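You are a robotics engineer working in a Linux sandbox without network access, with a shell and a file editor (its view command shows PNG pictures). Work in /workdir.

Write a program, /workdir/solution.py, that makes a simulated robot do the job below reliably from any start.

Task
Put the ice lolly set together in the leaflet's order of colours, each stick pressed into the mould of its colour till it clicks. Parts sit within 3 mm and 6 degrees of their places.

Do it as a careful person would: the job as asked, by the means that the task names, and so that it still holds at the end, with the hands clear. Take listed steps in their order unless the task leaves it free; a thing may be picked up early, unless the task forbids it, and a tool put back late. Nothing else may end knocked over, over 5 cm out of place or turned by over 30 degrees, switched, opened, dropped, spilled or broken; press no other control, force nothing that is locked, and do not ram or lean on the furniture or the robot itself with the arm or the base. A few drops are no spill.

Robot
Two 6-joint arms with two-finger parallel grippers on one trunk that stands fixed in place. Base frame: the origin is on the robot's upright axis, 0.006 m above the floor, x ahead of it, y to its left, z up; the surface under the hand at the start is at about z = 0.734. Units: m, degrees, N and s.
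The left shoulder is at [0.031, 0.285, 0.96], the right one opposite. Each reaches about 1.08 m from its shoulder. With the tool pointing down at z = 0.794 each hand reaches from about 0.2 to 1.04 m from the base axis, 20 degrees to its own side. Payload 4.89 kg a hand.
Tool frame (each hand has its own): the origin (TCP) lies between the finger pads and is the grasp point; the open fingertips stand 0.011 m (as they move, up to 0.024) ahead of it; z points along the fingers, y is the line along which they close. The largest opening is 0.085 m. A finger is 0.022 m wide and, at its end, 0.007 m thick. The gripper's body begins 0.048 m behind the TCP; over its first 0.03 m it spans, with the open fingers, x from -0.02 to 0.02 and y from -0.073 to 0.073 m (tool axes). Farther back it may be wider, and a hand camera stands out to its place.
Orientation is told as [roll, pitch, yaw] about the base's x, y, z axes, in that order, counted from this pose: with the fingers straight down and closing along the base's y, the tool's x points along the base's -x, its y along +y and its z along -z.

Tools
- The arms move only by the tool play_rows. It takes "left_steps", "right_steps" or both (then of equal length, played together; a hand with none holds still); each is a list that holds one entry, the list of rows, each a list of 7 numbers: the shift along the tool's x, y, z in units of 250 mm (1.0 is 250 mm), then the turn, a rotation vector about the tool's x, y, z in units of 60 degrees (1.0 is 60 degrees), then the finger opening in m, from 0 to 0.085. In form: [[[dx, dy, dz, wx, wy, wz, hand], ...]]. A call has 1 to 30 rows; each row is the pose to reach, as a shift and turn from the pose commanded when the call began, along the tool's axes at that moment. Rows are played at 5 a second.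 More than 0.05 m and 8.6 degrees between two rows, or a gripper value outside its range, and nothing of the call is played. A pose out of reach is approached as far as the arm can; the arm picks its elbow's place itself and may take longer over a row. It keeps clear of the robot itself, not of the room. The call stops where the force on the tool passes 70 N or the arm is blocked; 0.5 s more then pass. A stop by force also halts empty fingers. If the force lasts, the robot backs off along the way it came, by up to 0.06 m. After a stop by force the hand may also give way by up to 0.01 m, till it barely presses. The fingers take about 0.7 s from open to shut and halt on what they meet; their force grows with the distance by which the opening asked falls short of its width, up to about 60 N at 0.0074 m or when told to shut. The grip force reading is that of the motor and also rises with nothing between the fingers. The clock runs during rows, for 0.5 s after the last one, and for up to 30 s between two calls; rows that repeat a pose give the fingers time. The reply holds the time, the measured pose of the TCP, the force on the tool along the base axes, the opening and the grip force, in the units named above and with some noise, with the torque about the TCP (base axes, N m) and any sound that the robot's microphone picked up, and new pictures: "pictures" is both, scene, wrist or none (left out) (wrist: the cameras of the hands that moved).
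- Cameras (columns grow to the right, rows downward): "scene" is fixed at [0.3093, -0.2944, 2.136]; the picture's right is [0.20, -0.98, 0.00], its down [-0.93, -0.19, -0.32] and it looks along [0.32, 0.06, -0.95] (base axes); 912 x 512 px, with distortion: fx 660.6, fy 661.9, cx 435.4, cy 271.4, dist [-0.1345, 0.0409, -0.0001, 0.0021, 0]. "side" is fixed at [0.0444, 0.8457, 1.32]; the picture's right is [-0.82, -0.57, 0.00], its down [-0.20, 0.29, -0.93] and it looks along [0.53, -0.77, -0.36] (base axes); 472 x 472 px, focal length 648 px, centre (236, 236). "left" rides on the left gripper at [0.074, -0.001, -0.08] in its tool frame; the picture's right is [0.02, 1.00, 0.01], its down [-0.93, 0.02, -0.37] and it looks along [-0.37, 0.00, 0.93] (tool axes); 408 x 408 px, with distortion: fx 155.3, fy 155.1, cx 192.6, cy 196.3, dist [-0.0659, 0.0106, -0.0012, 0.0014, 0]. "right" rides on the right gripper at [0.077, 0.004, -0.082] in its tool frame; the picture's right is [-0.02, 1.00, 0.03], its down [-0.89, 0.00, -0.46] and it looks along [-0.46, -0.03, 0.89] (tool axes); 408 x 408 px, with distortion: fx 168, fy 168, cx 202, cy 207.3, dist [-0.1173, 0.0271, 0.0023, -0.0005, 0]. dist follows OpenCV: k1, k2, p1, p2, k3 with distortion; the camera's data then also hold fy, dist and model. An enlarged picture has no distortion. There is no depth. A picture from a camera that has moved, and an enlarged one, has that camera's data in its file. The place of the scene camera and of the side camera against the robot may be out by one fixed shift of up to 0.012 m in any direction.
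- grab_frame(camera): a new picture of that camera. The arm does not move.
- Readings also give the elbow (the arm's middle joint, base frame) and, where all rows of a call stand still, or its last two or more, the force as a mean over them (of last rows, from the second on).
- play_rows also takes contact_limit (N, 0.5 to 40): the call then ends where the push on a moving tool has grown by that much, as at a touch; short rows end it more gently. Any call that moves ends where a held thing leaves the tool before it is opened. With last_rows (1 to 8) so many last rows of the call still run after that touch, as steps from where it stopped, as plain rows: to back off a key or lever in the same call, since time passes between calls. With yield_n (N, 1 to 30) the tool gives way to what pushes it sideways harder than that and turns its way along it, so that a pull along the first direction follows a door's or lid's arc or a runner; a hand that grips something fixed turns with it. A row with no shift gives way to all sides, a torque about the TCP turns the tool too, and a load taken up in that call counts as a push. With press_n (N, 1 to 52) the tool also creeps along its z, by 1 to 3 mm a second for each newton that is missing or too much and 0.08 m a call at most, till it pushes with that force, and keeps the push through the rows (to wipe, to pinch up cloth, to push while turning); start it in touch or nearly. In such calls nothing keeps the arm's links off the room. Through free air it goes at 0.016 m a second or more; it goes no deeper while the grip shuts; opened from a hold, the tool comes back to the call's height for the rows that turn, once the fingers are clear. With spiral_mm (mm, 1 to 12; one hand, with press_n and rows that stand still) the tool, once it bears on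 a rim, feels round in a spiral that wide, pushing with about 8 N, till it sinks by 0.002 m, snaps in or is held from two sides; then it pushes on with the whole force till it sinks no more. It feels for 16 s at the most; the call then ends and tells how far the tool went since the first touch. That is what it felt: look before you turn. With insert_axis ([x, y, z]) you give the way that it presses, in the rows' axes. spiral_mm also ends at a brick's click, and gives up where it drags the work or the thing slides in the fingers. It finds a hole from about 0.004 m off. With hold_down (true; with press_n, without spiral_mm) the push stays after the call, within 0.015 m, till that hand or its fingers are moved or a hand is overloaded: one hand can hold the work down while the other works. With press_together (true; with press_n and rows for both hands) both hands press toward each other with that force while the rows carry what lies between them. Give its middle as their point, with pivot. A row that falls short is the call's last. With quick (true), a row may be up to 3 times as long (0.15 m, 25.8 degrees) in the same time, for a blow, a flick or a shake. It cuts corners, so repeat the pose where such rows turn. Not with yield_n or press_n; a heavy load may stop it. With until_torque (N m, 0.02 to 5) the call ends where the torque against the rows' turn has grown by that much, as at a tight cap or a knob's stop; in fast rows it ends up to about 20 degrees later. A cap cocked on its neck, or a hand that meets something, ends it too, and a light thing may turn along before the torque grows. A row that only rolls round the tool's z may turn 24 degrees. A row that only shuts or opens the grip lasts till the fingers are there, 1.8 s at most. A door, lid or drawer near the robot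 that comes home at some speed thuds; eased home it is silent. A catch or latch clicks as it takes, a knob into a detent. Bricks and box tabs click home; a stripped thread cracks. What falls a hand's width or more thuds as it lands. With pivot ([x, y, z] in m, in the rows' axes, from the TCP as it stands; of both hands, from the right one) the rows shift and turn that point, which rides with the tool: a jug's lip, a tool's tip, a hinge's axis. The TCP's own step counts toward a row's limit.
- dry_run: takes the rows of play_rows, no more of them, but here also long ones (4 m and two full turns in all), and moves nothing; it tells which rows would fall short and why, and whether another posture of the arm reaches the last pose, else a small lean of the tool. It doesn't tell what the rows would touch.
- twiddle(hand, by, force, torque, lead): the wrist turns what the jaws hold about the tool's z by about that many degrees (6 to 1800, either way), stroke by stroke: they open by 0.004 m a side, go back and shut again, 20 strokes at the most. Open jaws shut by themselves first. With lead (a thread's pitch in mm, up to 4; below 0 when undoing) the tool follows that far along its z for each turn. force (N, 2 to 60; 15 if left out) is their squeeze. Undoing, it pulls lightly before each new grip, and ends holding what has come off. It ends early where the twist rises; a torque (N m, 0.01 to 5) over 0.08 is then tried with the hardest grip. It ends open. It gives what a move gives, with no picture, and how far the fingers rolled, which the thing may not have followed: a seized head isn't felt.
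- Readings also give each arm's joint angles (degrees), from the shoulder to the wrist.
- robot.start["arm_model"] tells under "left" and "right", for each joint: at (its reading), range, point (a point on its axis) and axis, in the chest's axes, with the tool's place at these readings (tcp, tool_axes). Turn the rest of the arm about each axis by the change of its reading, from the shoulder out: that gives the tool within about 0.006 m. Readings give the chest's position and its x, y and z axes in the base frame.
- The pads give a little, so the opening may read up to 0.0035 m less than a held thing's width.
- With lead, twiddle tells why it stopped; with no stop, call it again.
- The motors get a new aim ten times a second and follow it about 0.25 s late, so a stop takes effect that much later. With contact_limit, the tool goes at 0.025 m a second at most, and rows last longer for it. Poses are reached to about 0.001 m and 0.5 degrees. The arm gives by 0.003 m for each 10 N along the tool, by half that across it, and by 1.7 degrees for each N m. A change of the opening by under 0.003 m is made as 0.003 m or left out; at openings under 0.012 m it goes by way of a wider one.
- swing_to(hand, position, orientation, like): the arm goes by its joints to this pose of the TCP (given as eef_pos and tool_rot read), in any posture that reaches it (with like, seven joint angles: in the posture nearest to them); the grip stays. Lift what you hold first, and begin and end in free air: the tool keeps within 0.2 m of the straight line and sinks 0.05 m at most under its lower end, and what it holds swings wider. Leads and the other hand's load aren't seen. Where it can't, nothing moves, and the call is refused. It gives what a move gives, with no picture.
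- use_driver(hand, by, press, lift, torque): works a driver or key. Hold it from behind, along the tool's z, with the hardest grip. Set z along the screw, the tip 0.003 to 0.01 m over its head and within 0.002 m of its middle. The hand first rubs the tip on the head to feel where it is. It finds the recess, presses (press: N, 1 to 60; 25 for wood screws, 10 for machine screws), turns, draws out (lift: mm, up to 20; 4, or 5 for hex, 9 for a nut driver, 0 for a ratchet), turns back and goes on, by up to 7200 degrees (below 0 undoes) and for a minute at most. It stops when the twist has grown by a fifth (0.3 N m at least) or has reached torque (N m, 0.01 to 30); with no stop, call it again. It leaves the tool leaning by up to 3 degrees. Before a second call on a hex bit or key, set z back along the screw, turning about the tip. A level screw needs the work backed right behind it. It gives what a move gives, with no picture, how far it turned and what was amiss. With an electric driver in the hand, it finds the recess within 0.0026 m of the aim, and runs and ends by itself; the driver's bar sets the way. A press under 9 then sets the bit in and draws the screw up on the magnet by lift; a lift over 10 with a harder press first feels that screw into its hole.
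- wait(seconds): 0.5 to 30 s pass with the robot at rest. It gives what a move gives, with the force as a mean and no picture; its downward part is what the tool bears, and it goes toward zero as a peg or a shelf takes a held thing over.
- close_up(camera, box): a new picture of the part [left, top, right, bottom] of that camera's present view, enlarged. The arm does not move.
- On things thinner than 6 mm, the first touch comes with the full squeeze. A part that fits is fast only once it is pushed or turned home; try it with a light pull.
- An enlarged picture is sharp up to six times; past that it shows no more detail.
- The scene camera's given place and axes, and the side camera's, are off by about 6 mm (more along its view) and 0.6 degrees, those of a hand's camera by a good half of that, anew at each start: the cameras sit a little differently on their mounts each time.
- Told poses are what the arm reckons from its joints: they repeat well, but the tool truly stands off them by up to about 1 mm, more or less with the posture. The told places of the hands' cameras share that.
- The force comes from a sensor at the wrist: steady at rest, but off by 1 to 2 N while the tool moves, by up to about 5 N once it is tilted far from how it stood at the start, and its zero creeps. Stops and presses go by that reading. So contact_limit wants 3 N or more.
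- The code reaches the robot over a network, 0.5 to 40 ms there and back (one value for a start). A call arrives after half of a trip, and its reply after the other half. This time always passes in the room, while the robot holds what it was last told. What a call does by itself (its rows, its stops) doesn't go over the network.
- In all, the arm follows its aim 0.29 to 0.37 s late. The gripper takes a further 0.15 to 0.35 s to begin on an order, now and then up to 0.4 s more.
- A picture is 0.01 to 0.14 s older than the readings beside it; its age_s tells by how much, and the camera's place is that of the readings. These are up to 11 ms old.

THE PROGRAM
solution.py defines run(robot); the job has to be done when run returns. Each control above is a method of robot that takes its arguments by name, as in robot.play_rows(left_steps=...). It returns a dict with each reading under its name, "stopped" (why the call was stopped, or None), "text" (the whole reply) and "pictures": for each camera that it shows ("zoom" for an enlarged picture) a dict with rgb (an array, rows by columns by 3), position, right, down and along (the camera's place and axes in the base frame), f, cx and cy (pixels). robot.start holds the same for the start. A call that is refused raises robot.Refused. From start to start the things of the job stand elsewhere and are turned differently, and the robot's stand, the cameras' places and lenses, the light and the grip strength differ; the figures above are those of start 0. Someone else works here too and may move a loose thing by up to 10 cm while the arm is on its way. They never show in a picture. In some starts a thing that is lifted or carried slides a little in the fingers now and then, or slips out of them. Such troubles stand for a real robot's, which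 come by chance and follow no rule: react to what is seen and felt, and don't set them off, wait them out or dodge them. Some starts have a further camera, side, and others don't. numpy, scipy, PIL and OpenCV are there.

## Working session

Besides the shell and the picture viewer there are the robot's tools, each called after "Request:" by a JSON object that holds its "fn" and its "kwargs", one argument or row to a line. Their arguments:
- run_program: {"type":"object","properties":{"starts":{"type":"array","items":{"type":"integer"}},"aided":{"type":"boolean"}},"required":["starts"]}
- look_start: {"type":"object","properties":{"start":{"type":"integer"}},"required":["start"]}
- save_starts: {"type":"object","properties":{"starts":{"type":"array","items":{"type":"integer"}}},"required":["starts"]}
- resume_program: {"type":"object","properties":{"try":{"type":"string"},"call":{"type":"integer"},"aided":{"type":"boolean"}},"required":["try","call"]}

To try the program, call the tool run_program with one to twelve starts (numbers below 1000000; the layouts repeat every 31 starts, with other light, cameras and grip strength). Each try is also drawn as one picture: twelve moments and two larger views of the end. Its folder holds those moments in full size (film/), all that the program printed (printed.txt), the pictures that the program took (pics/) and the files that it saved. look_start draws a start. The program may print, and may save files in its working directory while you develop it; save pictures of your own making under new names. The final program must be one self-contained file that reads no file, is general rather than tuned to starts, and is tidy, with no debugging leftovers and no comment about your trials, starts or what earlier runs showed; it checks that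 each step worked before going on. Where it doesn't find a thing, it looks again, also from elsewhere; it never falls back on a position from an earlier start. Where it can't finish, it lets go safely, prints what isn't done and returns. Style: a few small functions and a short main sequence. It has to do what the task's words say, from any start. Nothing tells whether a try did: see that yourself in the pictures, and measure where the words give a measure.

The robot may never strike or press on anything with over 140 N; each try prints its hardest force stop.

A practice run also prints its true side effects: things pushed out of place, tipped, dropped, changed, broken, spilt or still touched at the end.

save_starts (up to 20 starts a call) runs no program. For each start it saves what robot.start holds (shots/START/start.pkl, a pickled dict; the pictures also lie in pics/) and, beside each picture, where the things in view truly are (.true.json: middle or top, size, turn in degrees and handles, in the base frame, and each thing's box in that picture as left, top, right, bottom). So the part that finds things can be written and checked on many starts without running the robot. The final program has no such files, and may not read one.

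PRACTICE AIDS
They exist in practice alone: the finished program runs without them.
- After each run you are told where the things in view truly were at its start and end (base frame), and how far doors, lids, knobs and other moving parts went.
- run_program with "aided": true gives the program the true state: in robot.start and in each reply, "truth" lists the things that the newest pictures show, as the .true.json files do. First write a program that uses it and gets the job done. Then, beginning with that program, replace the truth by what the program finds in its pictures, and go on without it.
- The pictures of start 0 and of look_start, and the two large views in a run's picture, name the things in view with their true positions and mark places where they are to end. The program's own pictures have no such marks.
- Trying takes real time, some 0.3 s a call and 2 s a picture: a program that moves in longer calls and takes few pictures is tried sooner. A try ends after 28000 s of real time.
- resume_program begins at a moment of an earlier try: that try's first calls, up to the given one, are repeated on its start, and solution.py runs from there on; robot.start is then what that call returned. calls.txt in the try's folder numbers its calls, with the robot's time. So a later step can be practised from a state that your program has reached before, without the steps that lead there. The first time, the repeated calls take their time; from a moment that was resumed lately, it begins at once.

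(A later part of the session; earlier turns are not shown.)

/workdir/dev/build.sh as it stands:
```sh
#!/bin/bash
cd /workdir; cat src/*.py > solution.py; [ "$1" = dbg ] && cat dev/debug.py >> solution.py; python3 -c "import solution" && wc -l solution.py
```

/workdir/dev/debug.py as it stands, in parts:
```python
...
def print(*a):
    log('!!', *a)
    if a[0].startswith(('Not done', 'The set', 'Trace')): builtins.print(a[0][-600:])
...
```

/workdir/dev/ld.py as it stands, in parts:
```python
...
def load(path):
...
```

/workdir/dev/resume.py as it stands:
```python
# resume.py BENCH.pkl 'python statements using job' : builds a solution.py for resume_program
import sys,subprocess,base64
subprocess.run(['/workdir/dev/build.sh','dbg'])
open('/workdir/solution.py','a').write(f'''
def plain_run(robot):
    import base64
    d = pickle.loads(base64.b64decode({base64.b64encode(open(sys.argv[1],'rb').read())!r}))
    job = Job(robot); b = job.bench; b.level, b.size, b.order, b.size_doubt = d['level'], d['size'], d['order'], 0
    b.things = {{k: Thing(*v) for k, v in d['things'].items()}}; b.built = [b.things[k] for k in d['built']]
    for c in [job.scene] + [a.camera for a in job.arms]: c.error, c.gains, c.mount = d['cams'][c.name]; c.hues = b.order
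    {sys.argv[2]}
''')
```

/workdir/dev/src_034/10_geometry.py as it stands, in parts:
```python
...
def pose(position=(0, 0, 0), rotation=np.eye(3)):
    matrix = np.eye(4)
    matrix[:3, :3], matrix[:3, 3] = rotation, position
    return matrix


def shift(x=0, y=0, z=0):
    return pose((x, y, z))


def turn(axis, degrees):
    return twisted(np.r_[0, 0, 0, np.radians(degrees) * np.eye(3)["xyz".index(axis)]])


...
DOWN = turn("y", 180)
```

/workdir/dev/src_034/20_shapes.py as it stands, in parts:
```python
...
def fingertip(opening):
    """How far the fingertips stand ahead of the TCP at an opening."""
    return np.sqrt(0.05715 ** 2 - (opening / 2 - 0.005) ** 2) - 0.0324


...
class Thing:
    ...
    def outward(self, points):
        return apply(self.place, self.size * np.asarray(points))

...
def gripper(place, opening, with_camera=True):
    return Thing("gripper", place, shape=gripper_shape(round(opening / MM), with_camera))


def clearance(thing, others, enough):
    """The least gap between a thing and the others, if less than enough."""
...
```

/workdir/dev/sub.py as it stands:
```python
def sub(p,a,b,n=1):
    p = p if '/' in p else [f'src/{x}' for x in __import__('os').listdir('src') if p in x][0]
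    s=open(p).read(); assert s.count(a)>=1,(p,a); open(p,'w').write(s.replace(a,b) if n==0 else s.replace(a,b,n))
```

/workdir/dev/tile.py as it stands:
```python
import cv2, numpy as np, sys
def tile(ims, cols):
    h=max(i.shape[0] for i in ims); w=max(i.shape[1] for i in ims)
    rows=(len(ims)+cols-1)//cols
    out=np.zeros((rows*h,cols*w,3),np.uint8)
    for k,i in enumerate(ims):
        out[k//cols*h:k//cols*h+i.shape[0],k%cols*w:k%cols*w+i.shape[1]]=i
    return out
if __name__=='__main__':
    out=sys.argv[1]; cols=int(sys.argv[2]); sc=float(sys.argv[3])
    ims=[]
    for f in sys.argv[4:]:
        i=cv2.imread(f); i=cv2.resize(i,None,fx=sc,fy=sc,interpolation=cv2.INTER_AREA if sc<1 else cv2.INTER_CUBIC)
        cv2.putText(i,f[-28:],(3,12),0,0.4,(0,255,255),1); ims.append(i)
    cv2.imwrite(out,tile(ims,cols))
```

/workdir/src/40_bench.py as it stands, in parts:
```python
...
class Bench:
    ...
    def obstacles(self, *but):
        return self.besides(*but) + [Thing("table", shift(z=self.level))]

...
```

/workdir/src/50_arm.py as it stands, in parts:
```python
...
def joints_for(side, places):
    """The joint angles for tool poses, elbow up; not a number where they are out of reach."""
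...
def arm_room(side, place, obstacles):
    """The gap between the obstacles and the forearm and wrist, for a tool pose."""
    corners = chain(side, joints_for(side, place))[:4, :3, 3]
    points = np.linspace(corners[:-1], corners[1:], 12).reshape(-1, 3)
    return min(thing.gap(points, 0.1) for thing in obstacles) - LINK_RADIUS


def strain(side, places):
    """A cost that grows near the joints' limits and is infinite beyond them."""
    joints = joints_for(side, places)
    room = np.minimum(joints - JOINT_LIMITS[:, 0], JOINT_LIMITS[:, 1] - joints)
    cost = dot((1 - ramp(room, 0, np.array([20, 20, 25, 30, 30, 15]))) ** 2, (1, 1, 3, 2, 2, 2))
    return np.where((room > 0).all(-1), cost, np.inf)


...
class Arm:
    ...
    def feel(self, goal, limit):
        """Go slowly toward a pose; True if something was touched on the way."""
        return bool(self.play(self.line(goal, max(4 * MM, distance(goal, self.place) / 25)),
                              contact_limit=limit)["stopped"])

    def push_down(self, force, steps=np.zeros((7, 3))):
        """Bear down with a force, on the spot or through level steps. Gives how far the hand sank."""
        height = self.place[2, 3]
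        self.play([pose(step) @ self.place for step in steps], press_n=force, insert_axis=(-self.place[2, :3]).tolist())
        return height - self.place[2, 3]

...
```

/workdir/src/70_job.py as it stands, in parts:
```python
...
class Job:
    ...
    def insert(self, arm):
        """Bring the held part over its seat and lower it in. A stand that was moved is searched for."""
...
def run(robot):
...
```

View /workdir/runs/035_start201/film.png

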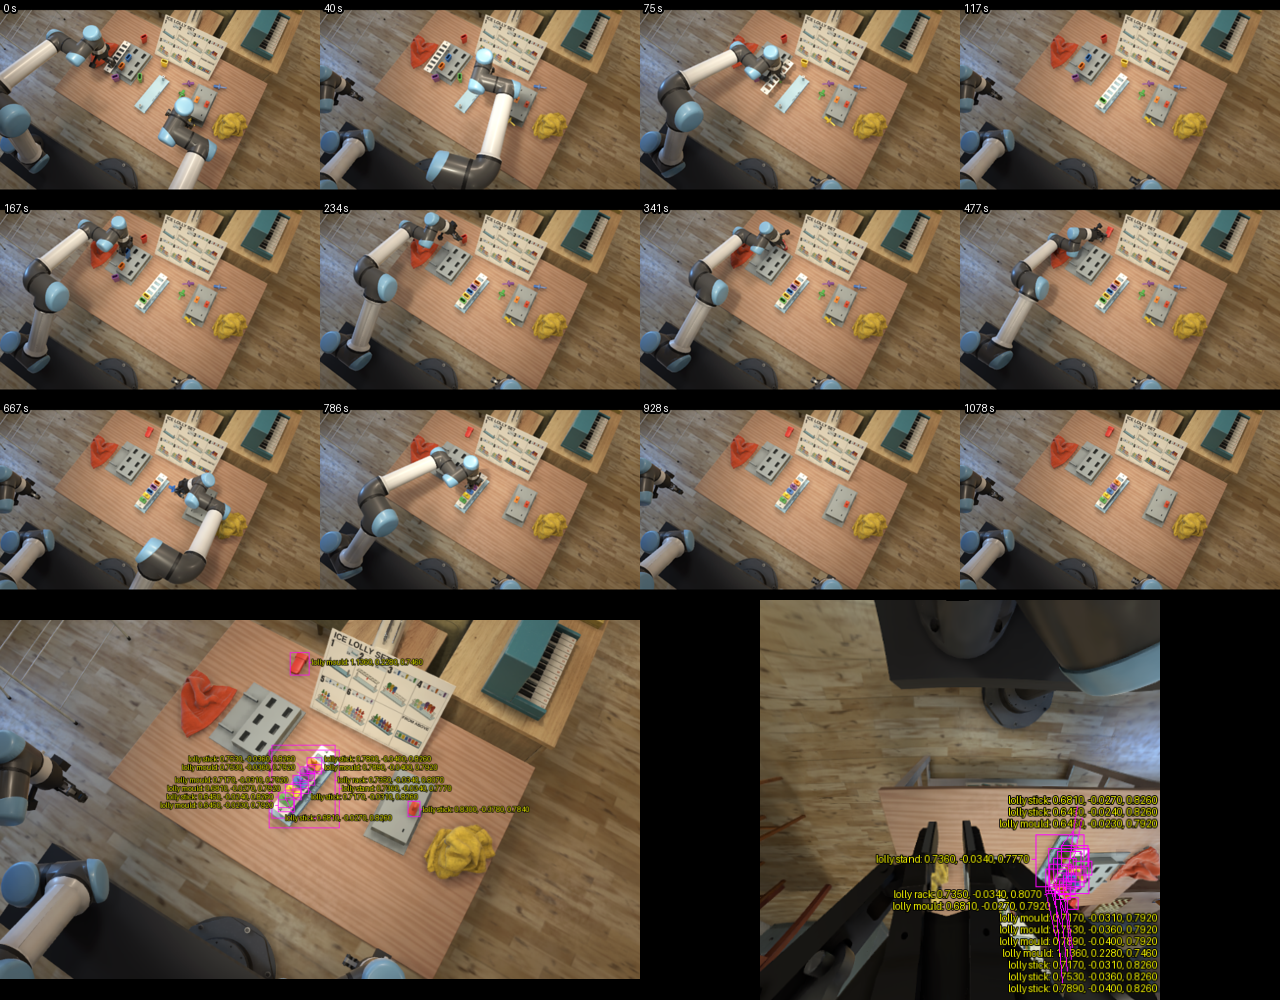

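```bash
cd /workdir && cp solution.py dev/solution_035.py && cp -r src dev/src_035 && dev/build.sh dbg; sed -n 135,215p runs/035_start201/calls.txt | cut -c1-150
```

```text
1920 solution.py
135 211.4 s play_rows
136 214.0 s play_rows
137 215.5 s play_rows
138 217.6 s play_rows
139 221.4 s play_rows
140 221.5 s close_up
141 222.7 s close_up
142 227.8 s play_rows
143 229.3 s play_rows
144 230.8 s play_rows
145 230.8 s close_up
146 233.9 s play_rows
147 233.9 s close_up
148 235.9 s play_rows
149 237.2 s play_rows
150 239.8 s play_rows
151 241.9 s play_rows
152 244.1 s play_rows
153 255.2 s play_rows
154 260.1 s play_rows
155 261.5 s play_rows
156 261.5 s close_up
157 261.7 s close_up
158 261.9 s close_up
159 262.2 s close_up
160 262.3 s close_up
161 262.7 s close_up
162 263.1 s close_up
163 263.4 s close_up
164 263.6 s close_up
165 263.7 s close_up
166 264.0 s close_up
167 264.1 s close_up
168 264.2 s close_up
169 270.5 s play_rows
170 272.6 s play_rows
171 272.6 s close_up
172 282.9 s play_rows
173 283.8 s play_rows
174 286.0 s play_rows
175 288.1 s play_rows
176 294.0 s play_rows
177 295.3 s play_rows
178 300.3 s play_rows
179 300.3 s close_up
180 306.7 s play_rows
181 306.7 s close_up
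182 313.8 s play_rows
183 315.1 s play_rows
184 315.1 s close_up
185 315.3 s close_up
186 315.5 s close_up
187 315.8 s close_up
188 316.0 s close_up
189 316.3 s close_up
190 316.7 s close_up
191 317.0 s close_up
192 317.1 s close_up
193 317.3 s close_up
194 317.6 s close_up
195 317.7 s close_up
196 317.8 s close_up
197 323.1 s play_rows
198 324.2 s play_rows
199 324.3 s close_up
200 336.1 s play_rows
201 337.0 s play_rows
202 339.3 s play_rows
203 341.4 s play_rows
204 345.7 s play_rows
205 347.0 s play_rows
206 352.0 s play_rows
207 352.9 s play_rows
208 352.9 s close_up
209 356.4 s play_rows
210 356.5 s close_up
211 358.9 s play_rows
212 360.2 s play_rows
213 362.9 s play_rows
214 364.4 s play_rows
215 369.4 s play_rows
```

Request:
{"fn": "run_program", "kwargs": {
  "starts": [201],
  "aided": true
}}

```text
start 201: the program ran to its end; ended at 690 s after 358 calls; force stops 0; side effects: none; picture: runs/036_start201/film.png
truly, at the start (base frame, m): lolly stand middle [0.734, -0.034, 0.777], turned -7.0 degrees; lolly rack middle [0.848, 0.315, 0.757], turned 180.0 degrees; lolly mould middle [0.776, 0.082, 0.775], turned -60.0 degrees; lolly mould middle [0.951, -0.003, 0.775], turned -172.0 degrees; lolly mould middle [0.858, 0.222, 0.78], turned -94.0 degrees; lolly mould middle [0.696, 0.221, 0.775], turned -131.0 degrees; lolly mould middle [0.782, 0.227, 0.78], turned -94.0 degrees; lolly mould middle [1.047, 0.216, 0.775], turned 61.0 degrees; lolly stick middle [0.82, -0.205, 0.749], turned 1.0 degrees; lolly stick middle [0.689, -0.336, 0.755], turned 73.0 degrees; lolly stick middle [0.999, -0.406, 0.749], turned 105.0 degrees; lolly stick middle [0.913, -0.207, 0.749], turned -51.0 degrees; lolly stick middle [0.827, -0.309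, 0.784], turned 92.0 degrees; lolly stick middle [0.83, -0.378, 0.784], turned 92.0 degrees; mould board middle [0.854, 0.227, 0.757], turned -94.0 degrees; stick board middle [0.824, -0.345, 0.757], turned -88.0 degrees
truly, at the end (base frame, m): lolly stand middle [0.734, -0.034, 0.777], turned -7.0 degrees; lolly rack middle [0.734, -0.034, 0.807], turned 173.0 degrees; lolly mould middle [0.644, -0.022, 0.792], turned -7.0 degrees; lolly mould middle [0.681, -0.027, 0.792], turned 173.0 degrees; lolly mould middle [0.717, -0.031, 0.792], turned -7.0 degrees; lolly mould middle [0.752, -0.036, 0.792], turned 173.0 degrees; lolly mould middle [0.788, -0.041, 0.792], turned 173.0 degrees; lolly mould middle [0.825, -0.045, 0.792], turned 173.0 degrees; lolly stick middle [0.644, -0.022, 0.826], turned 173.0 degrees; lolly stick middle [0.68, -0.027, 0.826], turned -7.0 degrees; lolly stick middle [0.717, -0.031, 0.826], turned -7.0 degrees; lolly stick middle [0.752, -0.036, 0.826], turned 173.0 degrees; lolly stick middle [0.788, -0.04, 0.826], turned 173.0 degrees; lolly stick middle [0.825, -0.044, 0.826], turned 172.0 degrees
The set is put together.
```

View /workdir/v/a.jpg

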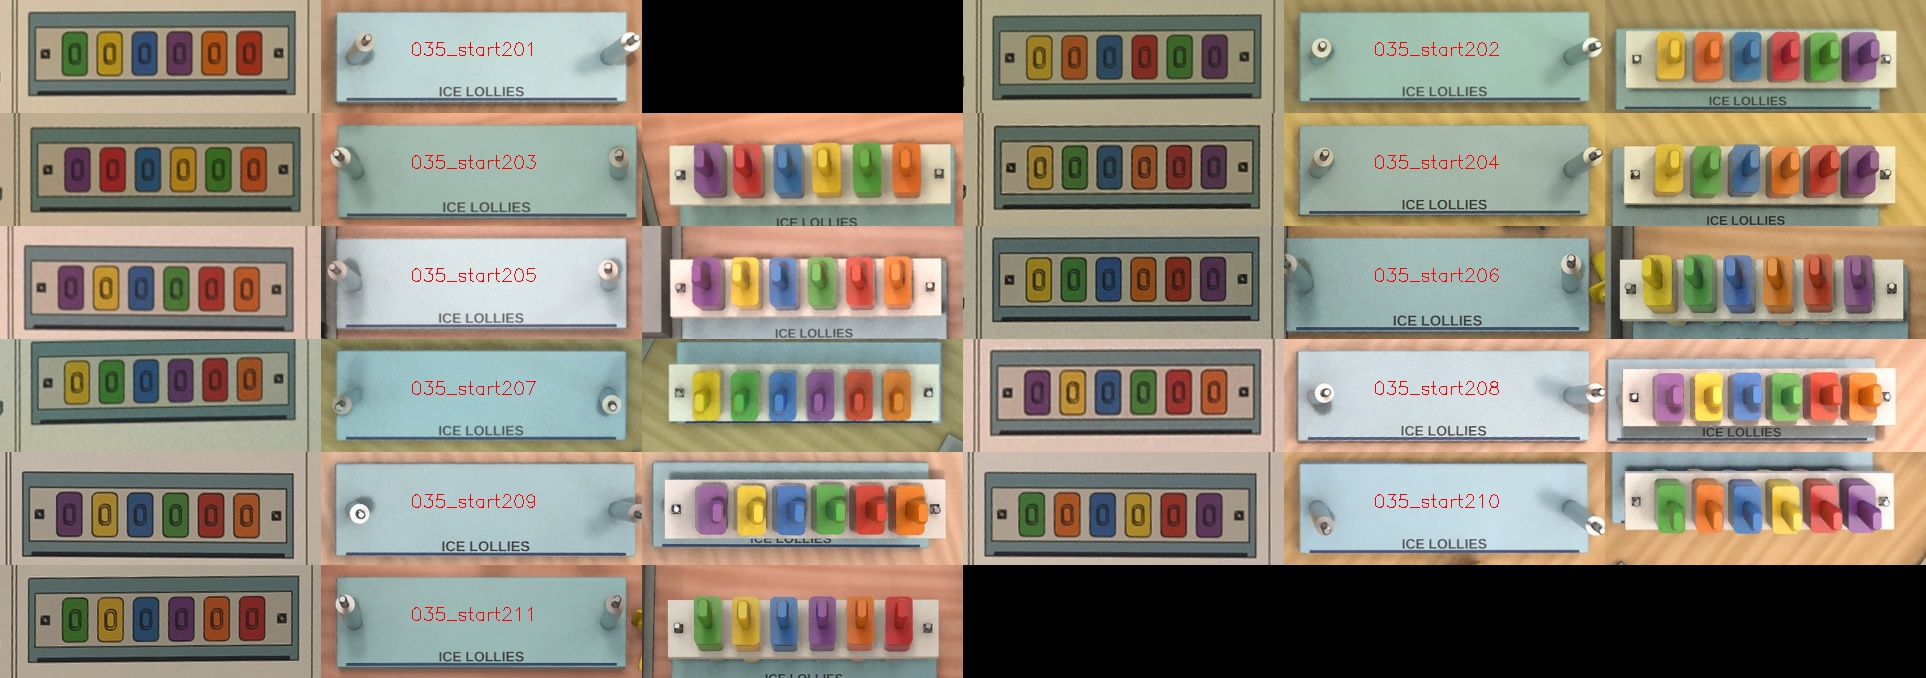

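```bash
cd /workdir && python3 - <<'E'
import json,glob
L=[]
for f in sorted(glob.glob('runs/035_start201/pics/*_zoom.json')):
    d=json.load(open(f)); n=int(f.split('/')[-1][:3])
    if n>140 and d['position'][2]<1.6 and (n<300 or n>440): L.append(n)
print(L)
import subprocess
subprocess.run(['python3','dev/tile.py','v/b.jpg','6','0.75']+[f'runs/035_start201/pics/{n:03d}_zoom.png' for n in L[2:26]])
E
```

```text
[143, 151, 152, 158, 161, 169, 170, 174, 177, 203, 212, 215, 234, 244, 246, 268, 271, 296, 447, 448, 461, 469, 472, 481, 482, 493, 500, 501, 522, 531, 533, 547, 556, 558, 572, 581, 583, 597, 606, 608, 622, 631, 633]
```

View /workdir/v/b.jpg

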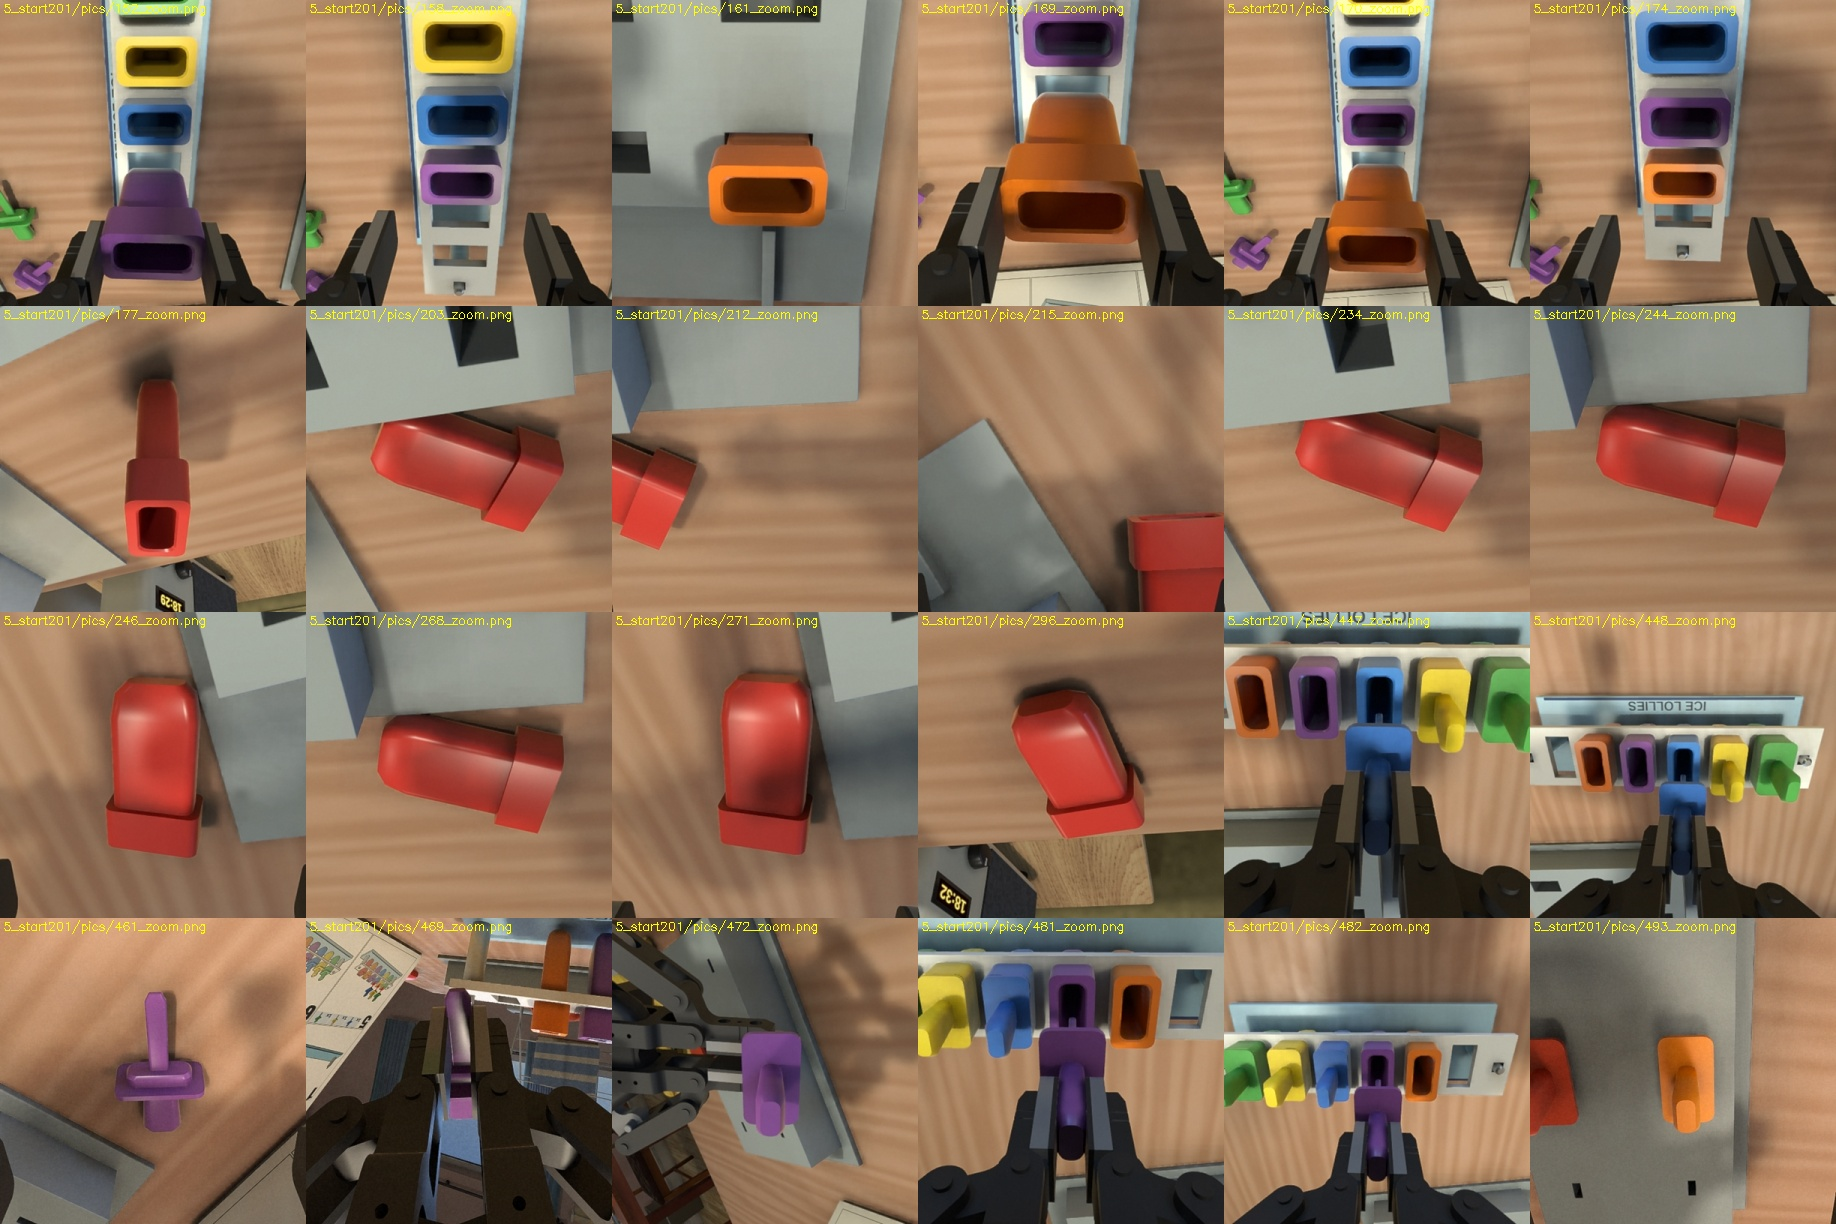

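```bash
cd /workdir && python3 - <<'E'
import json,glob
L=[]
for f in sorted(glob.glob('runs/035_start201/pics/*_zoom.json')):
    d=json.load(open(f)); n=int(f.split('/')[-1][:3])
    if 290<n<385 and d['position'][2]<1.6: L.append(n); print(n,[round(x,3) for x in d['position']],[round(x,2) for x in d['along']])
import subprocess
L=L[:7]+[521,522,531,533,547]
subprocess.run(['python3','dev/tile.py','v/b.jpg','6','0.7']+[f'runs/035_start201/pics/{n:03d}_zoom.png' for n in L])
E
sed -n 215,275p runs/035_start201/calls.txt | awk '{printf "%s:%s:%s  ", $1,$2,substr($4,1,1)}'
```

```text
296 [0.933, 0.272, 0.901] [0.77, -0.18, -0.61]
306 [0.893, 0.309, 0.946] [0.59, -0.12, -0.8]
308 [0.888, 0.256, 0.872] [0.77, 0.07, -0.63]
327 [0.935, 0.272, 0.903] [0.77, -0.18, -0.61]
337 [0.894, 0.309, 0.946] [0.59, -0.12, -0.8]
339 [0.901, 0.26, 0.874] [0.78, 0.06, -0.63]
358 [0.729, -0.2, 0.929] [0.42, 0.02, -0.91]
365 [0.757, -0.288, 0.845] [0.36, 0.91, -0.2]
369 [0.76, 0.024, 0.965] [0.28, -0.86, -0.44]
378 [0.651, 0.06, 1.02] [-0.09, -0.45, -0.89]
379 [0.651, 0.06, 1.02] [-0.09, -0.45, -0.89]
215:369.4:p  216:370.6:p  217:370.6:c  218:370.8:c  219:370.9:c  220:371.3:c  221:371.4:c  222:371.8:c  223:372.1:c  224:372.5:c  225:372.6:c  226:372.7:c  227:373.0:c  228:373.1:c  229:373.2:c  230:378.6:p  231:378.6:c  232:382.6:p  233:382.7:c  234:385.3:p  235:386.6:p  236:389.1:p  237:390.6:p  238:392.8:p  239:397.4:p  240:402.5:p  241:404.0:p  242:404.0:c  243:404.2:c  244:404.4:c  245:404.8:c  246:405.0:c  247:405.4:c  248:405.8:c  249:406.1:c  250:406.2:c  251:406.4:c  252:406.7:c  253:406.8:c  254:406.9:c  255:412.3:p  256:413.4:p  257:413.4:c  258:421.8:p  259:423.1:p  260:425.4:p  261:427.5:p  262:433.2:p  263:434.5:p  264:439.5:p  265:440.8:p  266:440.9:c  267:445.2:p  268:445.2:c  269:452.5:p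  270:453.6:p  271:453.7:c  272:453.9:c  273:454.1:c  274:454.4:c  275:454.5:c  [ WARN:0@0.040] global loadsave.cpp:275 findDecoder imread_('runs/035_start201/pics/521_zoom.png'): can't open/read file: check file path/integrity
Traceback (most recent call last):
  File "/workdir/dev/tile.py", line 13, in <module>
    i=cv2.imread(f); i=cv2.resize(i,None,fx=sc,fy=sc,interpolation=cv2.INTER_AREA if sc<1 else cv2.INTER_CUBIC)
                       ~~~~~~~~~~^^^^^^^^^^^^^^^^^^^^^^^^^^^^^^^^^^^^^^^^^^^^^^^^^^^^^^^^^^^^^^^^^^^^^^^^^^^^^^
cv2.error: OpenCV(4.12.0) /io/opencv/modules/imgproc/src/resize.cpp:4208: error: (-215:Assertion failed) !ssize.empty() in function 'resize'
```

View /workdir/v/b.jpg

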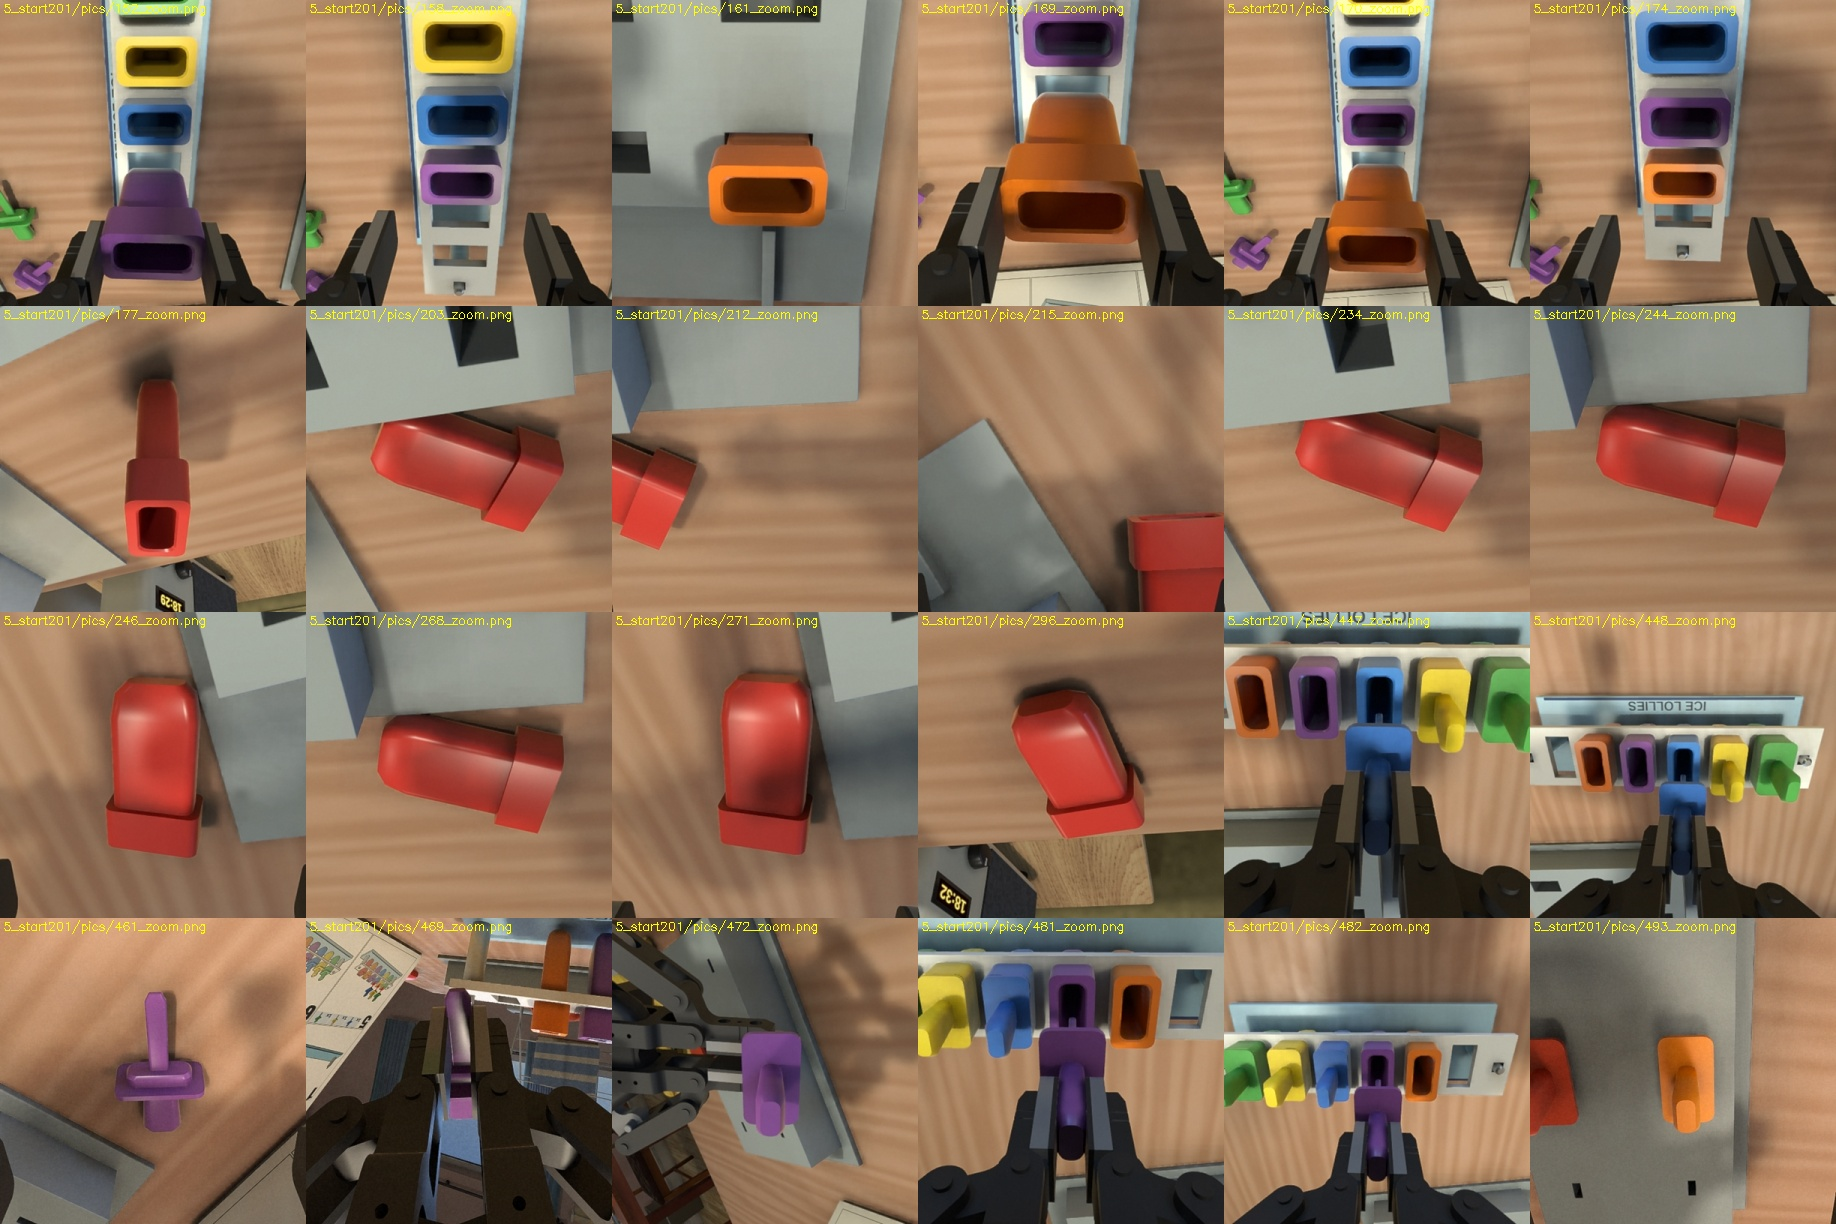

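```bash
cd /workdir && ls runs/036_start201/*.pkl && python3 dev/resume.py $(ls runs/036_start201/bench*.pkl | head -1) 'for n in b.steps()[:6]: t = b.things[n]; t.place = b.seat(t); b.built.append(t)
    job.attempt(lambda: job.find_again("red mould"), 1); job.install("red mould")'
```

```text
runs/036_start201/bench0049.pkl
1920 solution.py
```

Request:
{"fn": "resume_program", "kwargs": {
  "try": "035_start201",
  "call": 241,
  "aided": true
}}

```text
start 201: the program ran to its end; ended at 692 s after 191 calls; force stops 0; side effects: none; picture: runs/037_start201/film.png
truly, at the start (base frame, m): lolly stand middle [0.734, -0.034, 0.777], turned -7.0 degrees; lolly rack middle [0.848, 0.315, 0.757], turned 180.0 degrees; lolly mould middle [0.776, 0.082, 0.775], turned -60.0 degrees; lolly mould middle [0.951, -0.003, 0.775], turned -172.0 degrees; lolly mould middle [0.858, 0.222, 0.78], turned -94.0 degrees; lolly mould middle [0.696, 0.221, 0.775], turned -131.0 degrees; lolly mould middle [0.782, 0.227, 0.78], turned -94.0 degrees; lolly mould middle [1.047, 0.216, 0.775], turned 61.0 degrees; lolly stick middle [0.82, -0.205, 0.749], turned 1.0 degrees; lolly stick middle [0.689, -0.336, 0.755], turned 73.0 degrees; lolly stick middle [0.999, -0.406, 0.749], turned 105.0 degrees; lolly stick middle [0.913, -0.207, 0.749], turned -51.0 degrees; lolly stick middle [0.827, -0.309, 0.784], turned 92.0 degrees; lolly stick middle [0.83, -0.378, 0.784], turned 92.0 degrees; mould board middle [0.854, 0.227, 0.757], turned -94.0 degrees; stick board middle [0.824, -0.345, 0.757], turned -88.0 degrees
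truly, at the end (base frame, m): lolly stand middle [0.734, -0.034, 0.777], turned -7.0 degrees; lolly rack middle [0.734, -0.034, 0.807], turned 173.0 degrees; lolly mould middle [0.644, -0.023, 0.792], turned -7.0 degrees; lolly mould middle [0.68, -0.026, 0.792], turned 172.0 degrees; lolly mould middle [0.716, -0.031, 0.792], turned -7.0 degrees; lolly mould middle [0.753, -0.036, 0.792], turned 173.0 degrees; lolly mould middle [0.788, -0.041, 0.792], turned 173.0 degrees; lolly mould middle [1.137, 0.229, 0.746], turned -174.0 degrees; lolly stick middle [0.82, -0.205, 0.749], turned 1.0 degrees; lolly stick middle [0.689, -0.336, 0.755], turned 73.0 degrees; lolly stick middle [0.999, -0.406, 0.749], turned 105.0 degrees; lolly stick middle [0.913, -0.207, 0.749], turned -51.0 degrees; lolly stick middle [0.827, -0.309, 0.784], turned 92.0 degrees; lolly stick middle [0.83, -0.378, 0.784], turned 92.0 degrees
```

```bash
cd /workdir && cut -c1-190 runs/037_start201/log.txt | head -70
```

```text
[0 #6]  stand True 0.72 moved [ 0.4 -0.1  0.8] d1
[0 #16] found [('red mould', 0.93, 0.3)]
[0 #16] surveyed, missing [] level 0.7340 size 0.9524
[413 #19] follow left red mould True 0.94 moved [ 1.6  1.9 -2.8] err [-0.2  0.6 -0. ] tilt 86/86 d2
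[413 #19] DRAG red mould left slant 50 [-34.4  12.1  -5.2] [-86.6  50.    0. ]
[425 #22]   . left {'contact_limit': 4} [1078.6  234.7  772.9] F [ 1.2 -2.1  1.7] g 0.0 r8 force on the tool chang 
[427 #23]   . left {'press_n': 4} [1078.7  234.6  772.5] F [ 0.9 -2.1  3.9] g 0.0  
[441 #28] follow left red mould False 0.52 moved [0. 0. 0.] err [-88.8  51.6  -0. ] tilt 86/86 d3
[441 #28] plan red mould left low w38 skew 0 lean 110 cost 0.3 slant 24 room [0. 6.] 0.1s
[444 #30] follow left red mould False 0.44 moved [0. 0. 0.] err [-88.8  51.6  -0. ] tilt 86/86 d4
[444 #30] !! Trouble: the red mould is not where it was.
[452 #35]  stand True 0.72 moved [-0.2 -0.1  0.7] d5
[452 #45] found [('red mould', 0.93, 0.3)]
[452 #45] surveyed, missing [] level 0.7340 size 0.9524
[461 #48] follow left red mould True 0.94 moved [ 1.7  1.8 -2.9] err [-0.2  1.5 -0.1] tilt 86/86 d6
[461 #48] DRAG red mould left slant 50 [-34.4  12.   -5.3] [-86.6  50.    0. ]
[472 #51]   . left {'contact_limit': 4} [1081.9  235.   774.2] F [ 0.6 -2.5  2.4] g 0.0 r8 force on the tool chang 
[475 #52]   . left {'press_n': 4} [1081.5  235.   773.7] F [ 0.8 -3.   4. ] g 0.0  
[488 #57] follow left red mould False 0.5 moved [0. 0. 0.] err [-87.8  50.5  -0.1] tilt 86/86 d7
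[488 #57] plan red mould left low w38 skew 0 lean 110 cost 0.8 slant 24 room [0. 6.] 0.1s
[492 #59] follow left red mould False 0.43 moved [0. 0. 0.] err [-87.8  50.5  -0.1] tilt 86/86 d8
[492 #59] !! Trouble: the red mould is not where it was.
[500 #64]  stand True 0.72 moved [-0.1 -0.1  0.5] d9
[500 #74] found [('red mould', 0.93, 0.3)]
[500 #74] surveyed, missing [] level 0.7340 size 0.9524
[509 #77] follow left red mould True 0.94 moved [ 1.3  1.6 -2.2] err [-0.3  0.6  0.1] tilt 86/86 d10
[509 #77] DRAG red mould left slant 50 [-34.4  11.8  -5.4] [-86.6  50.    0. ]
[520 #80]   . left {'contact_limit': 4} [1082.2  235.2  774. ] F [ 0.8 -2.4  2.2] g 0.0 r9 force on the tool chang 
[522 #81]   . left {'press_n': 4} [1082.3  235.   773.3] F [ 1.2 -2.6  4. ] g 0.0  
[535 #86] follow left red mould False 0.51 moved [0. 0. 0.] err [-88.9  51.6   0.1] tilt 86/86 d11
[535 #86] plan red mould left low w38 skew 0 lean 110 cost 0.3 slant 24 room [0. 6.] 0.1s
[539 #88] follow left red mould False 0.35 moved [0. 0. 0.] err [-88.9  51.6   0.1] tilt 86/86 d12
[539 #88] !! Trouble: the red mould is not where it was.
[547 #93]  stand True 0.72 moved [-0.1 -0.1  0.4] d13
[547 #103] found [('red mould', 0.93, 0.3)]
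[547 #103] surveyed, missing [] level 0.7340 size 0.9524
[556 #106] follow left red mould True 0.93 moved [ 1.6  1.7 -2.3] err [-0.7  1.4  0.1] tilt 86/86 d14
[556 #106] DRAG red mould left slant 50 [-34.4  11.8  -5.4] [-86.6  50.    0. ]
[567 #109]   . left {'contact_limit': 4} [1084.5  234.9  774.3] F [ 1.2 -1.9  2.8] g 0.0 r8 force on the tool chang 
[569 #110]   . left {'press_n': 4} [1084.3  234.9  773.9] F [ 1.3 -2.1  4.4] g 0.0  
[582 #115] follow left red mould False 0.48 moved [0. 0. 0.] err [-88.3  51.4   0.1] tilt 86/86 d15
[582 #115] plan red mould left low w38 skew 0 lean 110 cost 0.8 slant 24 room [0. 6.] 0.1s
[586 #117] follow left red mould False 0.48 moved [0. 0. 0.] err [-88.3  51.4   0.1] tilt 86/86 d16
[586 #117] !! Trouble: the red mould is not where it was.
[594 #122]  stand True 0.72 moved [-0.1 -0.1  0.3] d17
[594 #132] found [('red mould', 0.93, 0.3)]
[594 #132] surveyed, missing [] level 0.7340 size 0.9524
[603 #135] follow left red mould True 0.93 moved [ 1.3  1.6 -2.4] err [-0.8  1.5 -0.3] tilt 86/86 d18
[603 #135] DRAG red mould left slant 50 [-34.4  11.7  -5.5] [-86.6  50.    0. ]
[614 #138]   . left {'contact_limit': 4} [1084.8  235.3  774. ] F [ 1.6 -2.3  2.6] g 0.0 r8 force on the tool chang 
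[617 #139]   . left {'press_n': 4} [1085.2  235.6  773.5] F [ 1.  -2.8  3.8] g 0.0  
[630 #144] follow left red mould False 0.52 moved [0. 0. 0.] err [-88.4  50.5  -0.3] tilt 86/86 d19
[630 #144] plan red mould left low w38 skew 0 lean 110 cost 0.3 slant 24 room [0. 6.] 0.1s
[634 #146] follow left red mould False 0.4 moved [0. 0. 0.] err [-88.4  50.5  -0.3] tilt 86/86 d20
[634 #146] !! Trouble: the red mould is not where it was.
[642 #151]  stand True 0.72 moved [-0.1 -0.1  0.2] d21
[642 #161] found [('red mould', 0.93, 0.3)]
[642 #161] surveyed, missing [] level 0.7340 size 0.9524
[651 #164] follow left red mould True 0.93 moved [ 1.6  2.  -2.4] err [-0.2  0.9  0.1] tilt 86/86 d22
[651 #164] DRAG red mould left slant 50 [-34.4  11.6  -5.6] [-86.6  50.    0. ]
[662 #167]   . left {'contact_limit': 4} [1086.7  235.8  774. ] F [ 1.1 -2.4  3. ] g 0.0 r8 force on the tool chang 
[664 #168]   . left {'press_n': 4} [1085.9  235.8  772.8] F [ 1.2 -1.8  3.6] g 0.0  
[678 #173] follow left red mould False 0.46 moved [0. 0. 0.] err [-88.8  50.9   0.1] tilt 86/86 d23
[678 #173] plan red mould left low w38 skew 0 lean 110 cost 0.8 slant 24 room [0. 6.] 0.1s
[681 #175] follow left red mould False 0.35 moved [0. 0. 0.] err [-88.8  50.9   0.1] tilt 86/86 d24
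[681 #175] !! Trouble: the red mould is not where it was.
[689 #180]  stand True 0.73 moved [-0.1 -0.   0.2] d25
[689 #188] follow scene red mould False 0.04 moved [0. 0. 0.] err [-88.8  50.9   0.1] tilt 86/86 d26
[689 #191] found [('red mould', 0.93, 0.3)]
[689 #191] surveyed, missing [] level 0.7340 size 0.9524
```

```bash
cd /workdir && cat dev/why.py; cat dev/ld.py; ls runs/037_start201/*.pkl
```

```text
import sys; sys.path.insert(0,'/workdir/dev')
from ld import *
from collections import Counter
def why(b,arms,name):
    p=b.things[name]; print(name,'at',p.middle,'axis',p.place[:3,2],'x',p.place[:3,0], {str(t):round(1000*float(c),1) for t in b.obstacles(p) if (c:=clearance(p,[t],.05))<.049})
    rows=[]
    for g in grasps(p.kind,b.size):
        pl=p.place@g.hold
        if slant(pl)<80:
            st=min(float(sum(strain(a.side,q) for q in (pl,pl@shift(z=-.07),shift(z=.07)@pl))) for a in arms)
            st1=min(float(strain(a.side,pl)) for a in arms)
            if st1<np.inf:
                cl={str(t):round(1000*float(c),1) for t in b.obstacles() if (c:=clearance(gripper(pl,g.width+.003),[t],.004))<.003}
                rows.append((min(cl.values(),default=3),'top' if g.top else 'low',round(g.width*1000),'z',round(g.hold[2,3]*1000),'lean',round(slant(g.hold)),'slant',round(slant(pl)),'strain',round(st,1),cl))
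    for r in sorted(rows,key=lambda r:-r[0])[:6]: print('  ',*r)
    print('  reachable',len(rows))
if __name__=='__main__':
    b,arms=load(sorted(glob.glob(f'/workdir/runs/{sys.argv[1]}_start{sys.argv[2]}/bench*'))[int(sys.argv[4]) if len(sys.argv)>4 else -1]); why(b,arms,sys.argv[3])
import sys, pickle, glob, types
sys.path.insert(0, '/workdir')
src = ''.join(open(f).read() for f in sorted(glob.glob('/workdir/src/*.py')))
exec(compile(src, 'src', 'exec'), globals())
np.set_printoptions(precision=2, suppress=True, linewidth=200)
def load(path):
    d = pickle.load(open(path, 'rb')); b = Bench(d['level']); b.size, b.order, b.size_doubt = d['size'], d['order'], 0
    b.things = {k: Thing(*v) for k, v in d['things'].items()}; b.built = [b.things[k] for k in d['built']]
    arms = []
    for side in MIRRORS:
        a = Arm.__new__(Arm); a.side = side; a.home = a.place = MIRRORS[side] @ HOME @ MIRRORS[side]; a.part = a.grasp = None; a.width = a.opening = WIDE_OPEN
        a.camera = types.SimpleNamespace(mount=d['cams'][side][2]); arms.append(a)
    return b, arms
runs/037_start201/bench0016.pkl
runs/037_start201/bench0045.pkl
runs/037_start201/bench0074.pkl
runs/037_start201/bench0103.pkl
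runs/037_start201/bench0132.pkl
runs/037_start201/bench0161.pkl
runs/037_start201/bench0191.pkl
```

```bash
cd /workdir; python3 dev/why.py 037 201 "red mould"; python3 - <<'E'
import sys; sys.path.insert(0,'/workdir/dev')
import ld
from ld import *
b,arms=load('runs/037_start201/bench0191.pkl'); p=b.things['red mould']
print('tip',p.outward((0,0,0)),p.outward((0,0,.084)))
# farthest fingertip x at y=.23, z=level+.005 by slant
for sl in range(40,85,5):
    best=None
    for x in np.arange(1.0,1.2,.002):
        for hd in range(-20,21,5):
            pl=pose((x,.225,b.level+.004))@turn('z',hd)@turn('y',-sl)@DOWN@shift(z=-fingertip(.038))
            if strain('left',pl)<np.inf: best=(x,hd,joints_for('left',pl),float(strain('left',shift(z=.07)@pl)),{str(t):round(1000*float(c),1) for t in b.obstacles(p) if (c:=clearance(gripper(pl,.044),[t],.004))<.003}, arm_room('left',pl,b.obstacles(p)))
    print(sl,best)
E
```

```text
red mould at [1.13 0.23 0.75] axis [0.99 0.1  0.08] x [ 0.08  0.   -1.  ] {'table': 2.8}
  reachable 0
tip [1.1  0.22 0.75] [1.17 0.23 0.75]
40 (np.float64(1.11), -10, array([  2.03,  91.87,   8.27, 139.87,  84.89,  -6.12]), 1.355956119718085, {'mould board': -15.4, 'table': -0.5}, np.float64(0.04928712933972901))
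45 (np.float64(1.12), -15, array([  0.81,  94.45,   6.02, 144.58,  80.02, -10.13]), 1.2111923718257107, {'mould board': -2.6, 'table': -1.1}, np.float64(0.027973280101401973))
50 (np.float64(1.1260000000000001), -10, array([  1.7 ,  96.1 ,   6.09, 151.89,  83.65,  -5.36]), 0.9149756533547795, {'mould board': -13.1, 'table': -12.1}, np.float64(0.004265844517624455))
55 (np.float64(1.1280000000000001), -10, array([  1.56,  96.54,   8.72, 159.97,  83.09,  -4.86]), 0.576236441562868, {'mould board': -13.8, 'table': -25.0}, np.float64(-0.019426048735493476))
60 (np.float64(1.1280000000000001), -10, array([  1.44,  98.08,   9.15, 166.95,  82.59,  -4.31]), 0.4007985458587152, {'mould board': -12.3, 'table': -37.6}, np.float64(-0.03694119688149662))
65 (np.float64(1.1260000000000001), -10, array([  1.33, 100.56,   7.67, 172.97,  82.15,  -3.69]), 0.3189138949600509, {'mould board': -8.5, 'table': -49.9}, np.float64(-0.03568623309077572))
70 (np.float64(1.12), -10, array([  1.25, 102.23,   7.94, 179.96,  81.78,  -3.01]), 0.20731000455938603, {'mould board': -23.4, 'table': -61.8}, np.float64(-0.05079909103676013))
75 (np.float64(1.11), -5, array([  2.77, 104.84,   6.27, 186.1 ,  87.85,  -0.58]), 0.15494595245234058, {'mould board': -31.0, 'table': -73.2}, np.float64(-0.07399840367341722))
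80 (np.float64(1.1), -10, array([  1.15, 106.67,   6.23, 192.78,  81.28,  -1.55]), 0.10053866630447993, {'mould board': -27.8, 'table': -84.0}, np.float64(-0.0984264856286829))
```

```bash
cd /workdir && python3 - <<'E'
import sys; sys.path.insert(0,'dev')
from sub import sub
sub('60_','range(8, 90, 18)','(16, 22, 28, 44, 62, 80)')
sub('60_','''abs(places[:, 2, 1]) * 4 + abs(z - 26) / 40''','''abs(places[:, 2, 1]) * 4 + max((28 - z) / 3, (z - 28) / 40)''')
sub('70_','''        arm.push_down(4)
        arm.feel(pose(step) @ arm.place, 8)
        arm.slide''','''        arm.push_down(7)
        arm.push_down(7, np.linspace(0, step, 21))
        arm.slide''')
E
python3 dev/resume.py runs/036_start201/bench0049.pkl 'for n in b.steps()[:6]: t = b.things[n]; t.place = b.seat(t); b.built.append(t)
    job.attempt(lambda: job.find_again("red mould"), 1); job.attempt(lambda: job.put_in("red mould"), 2, lambda: job.find_again("red mould"))'
```

```text
1920 solution.py
```

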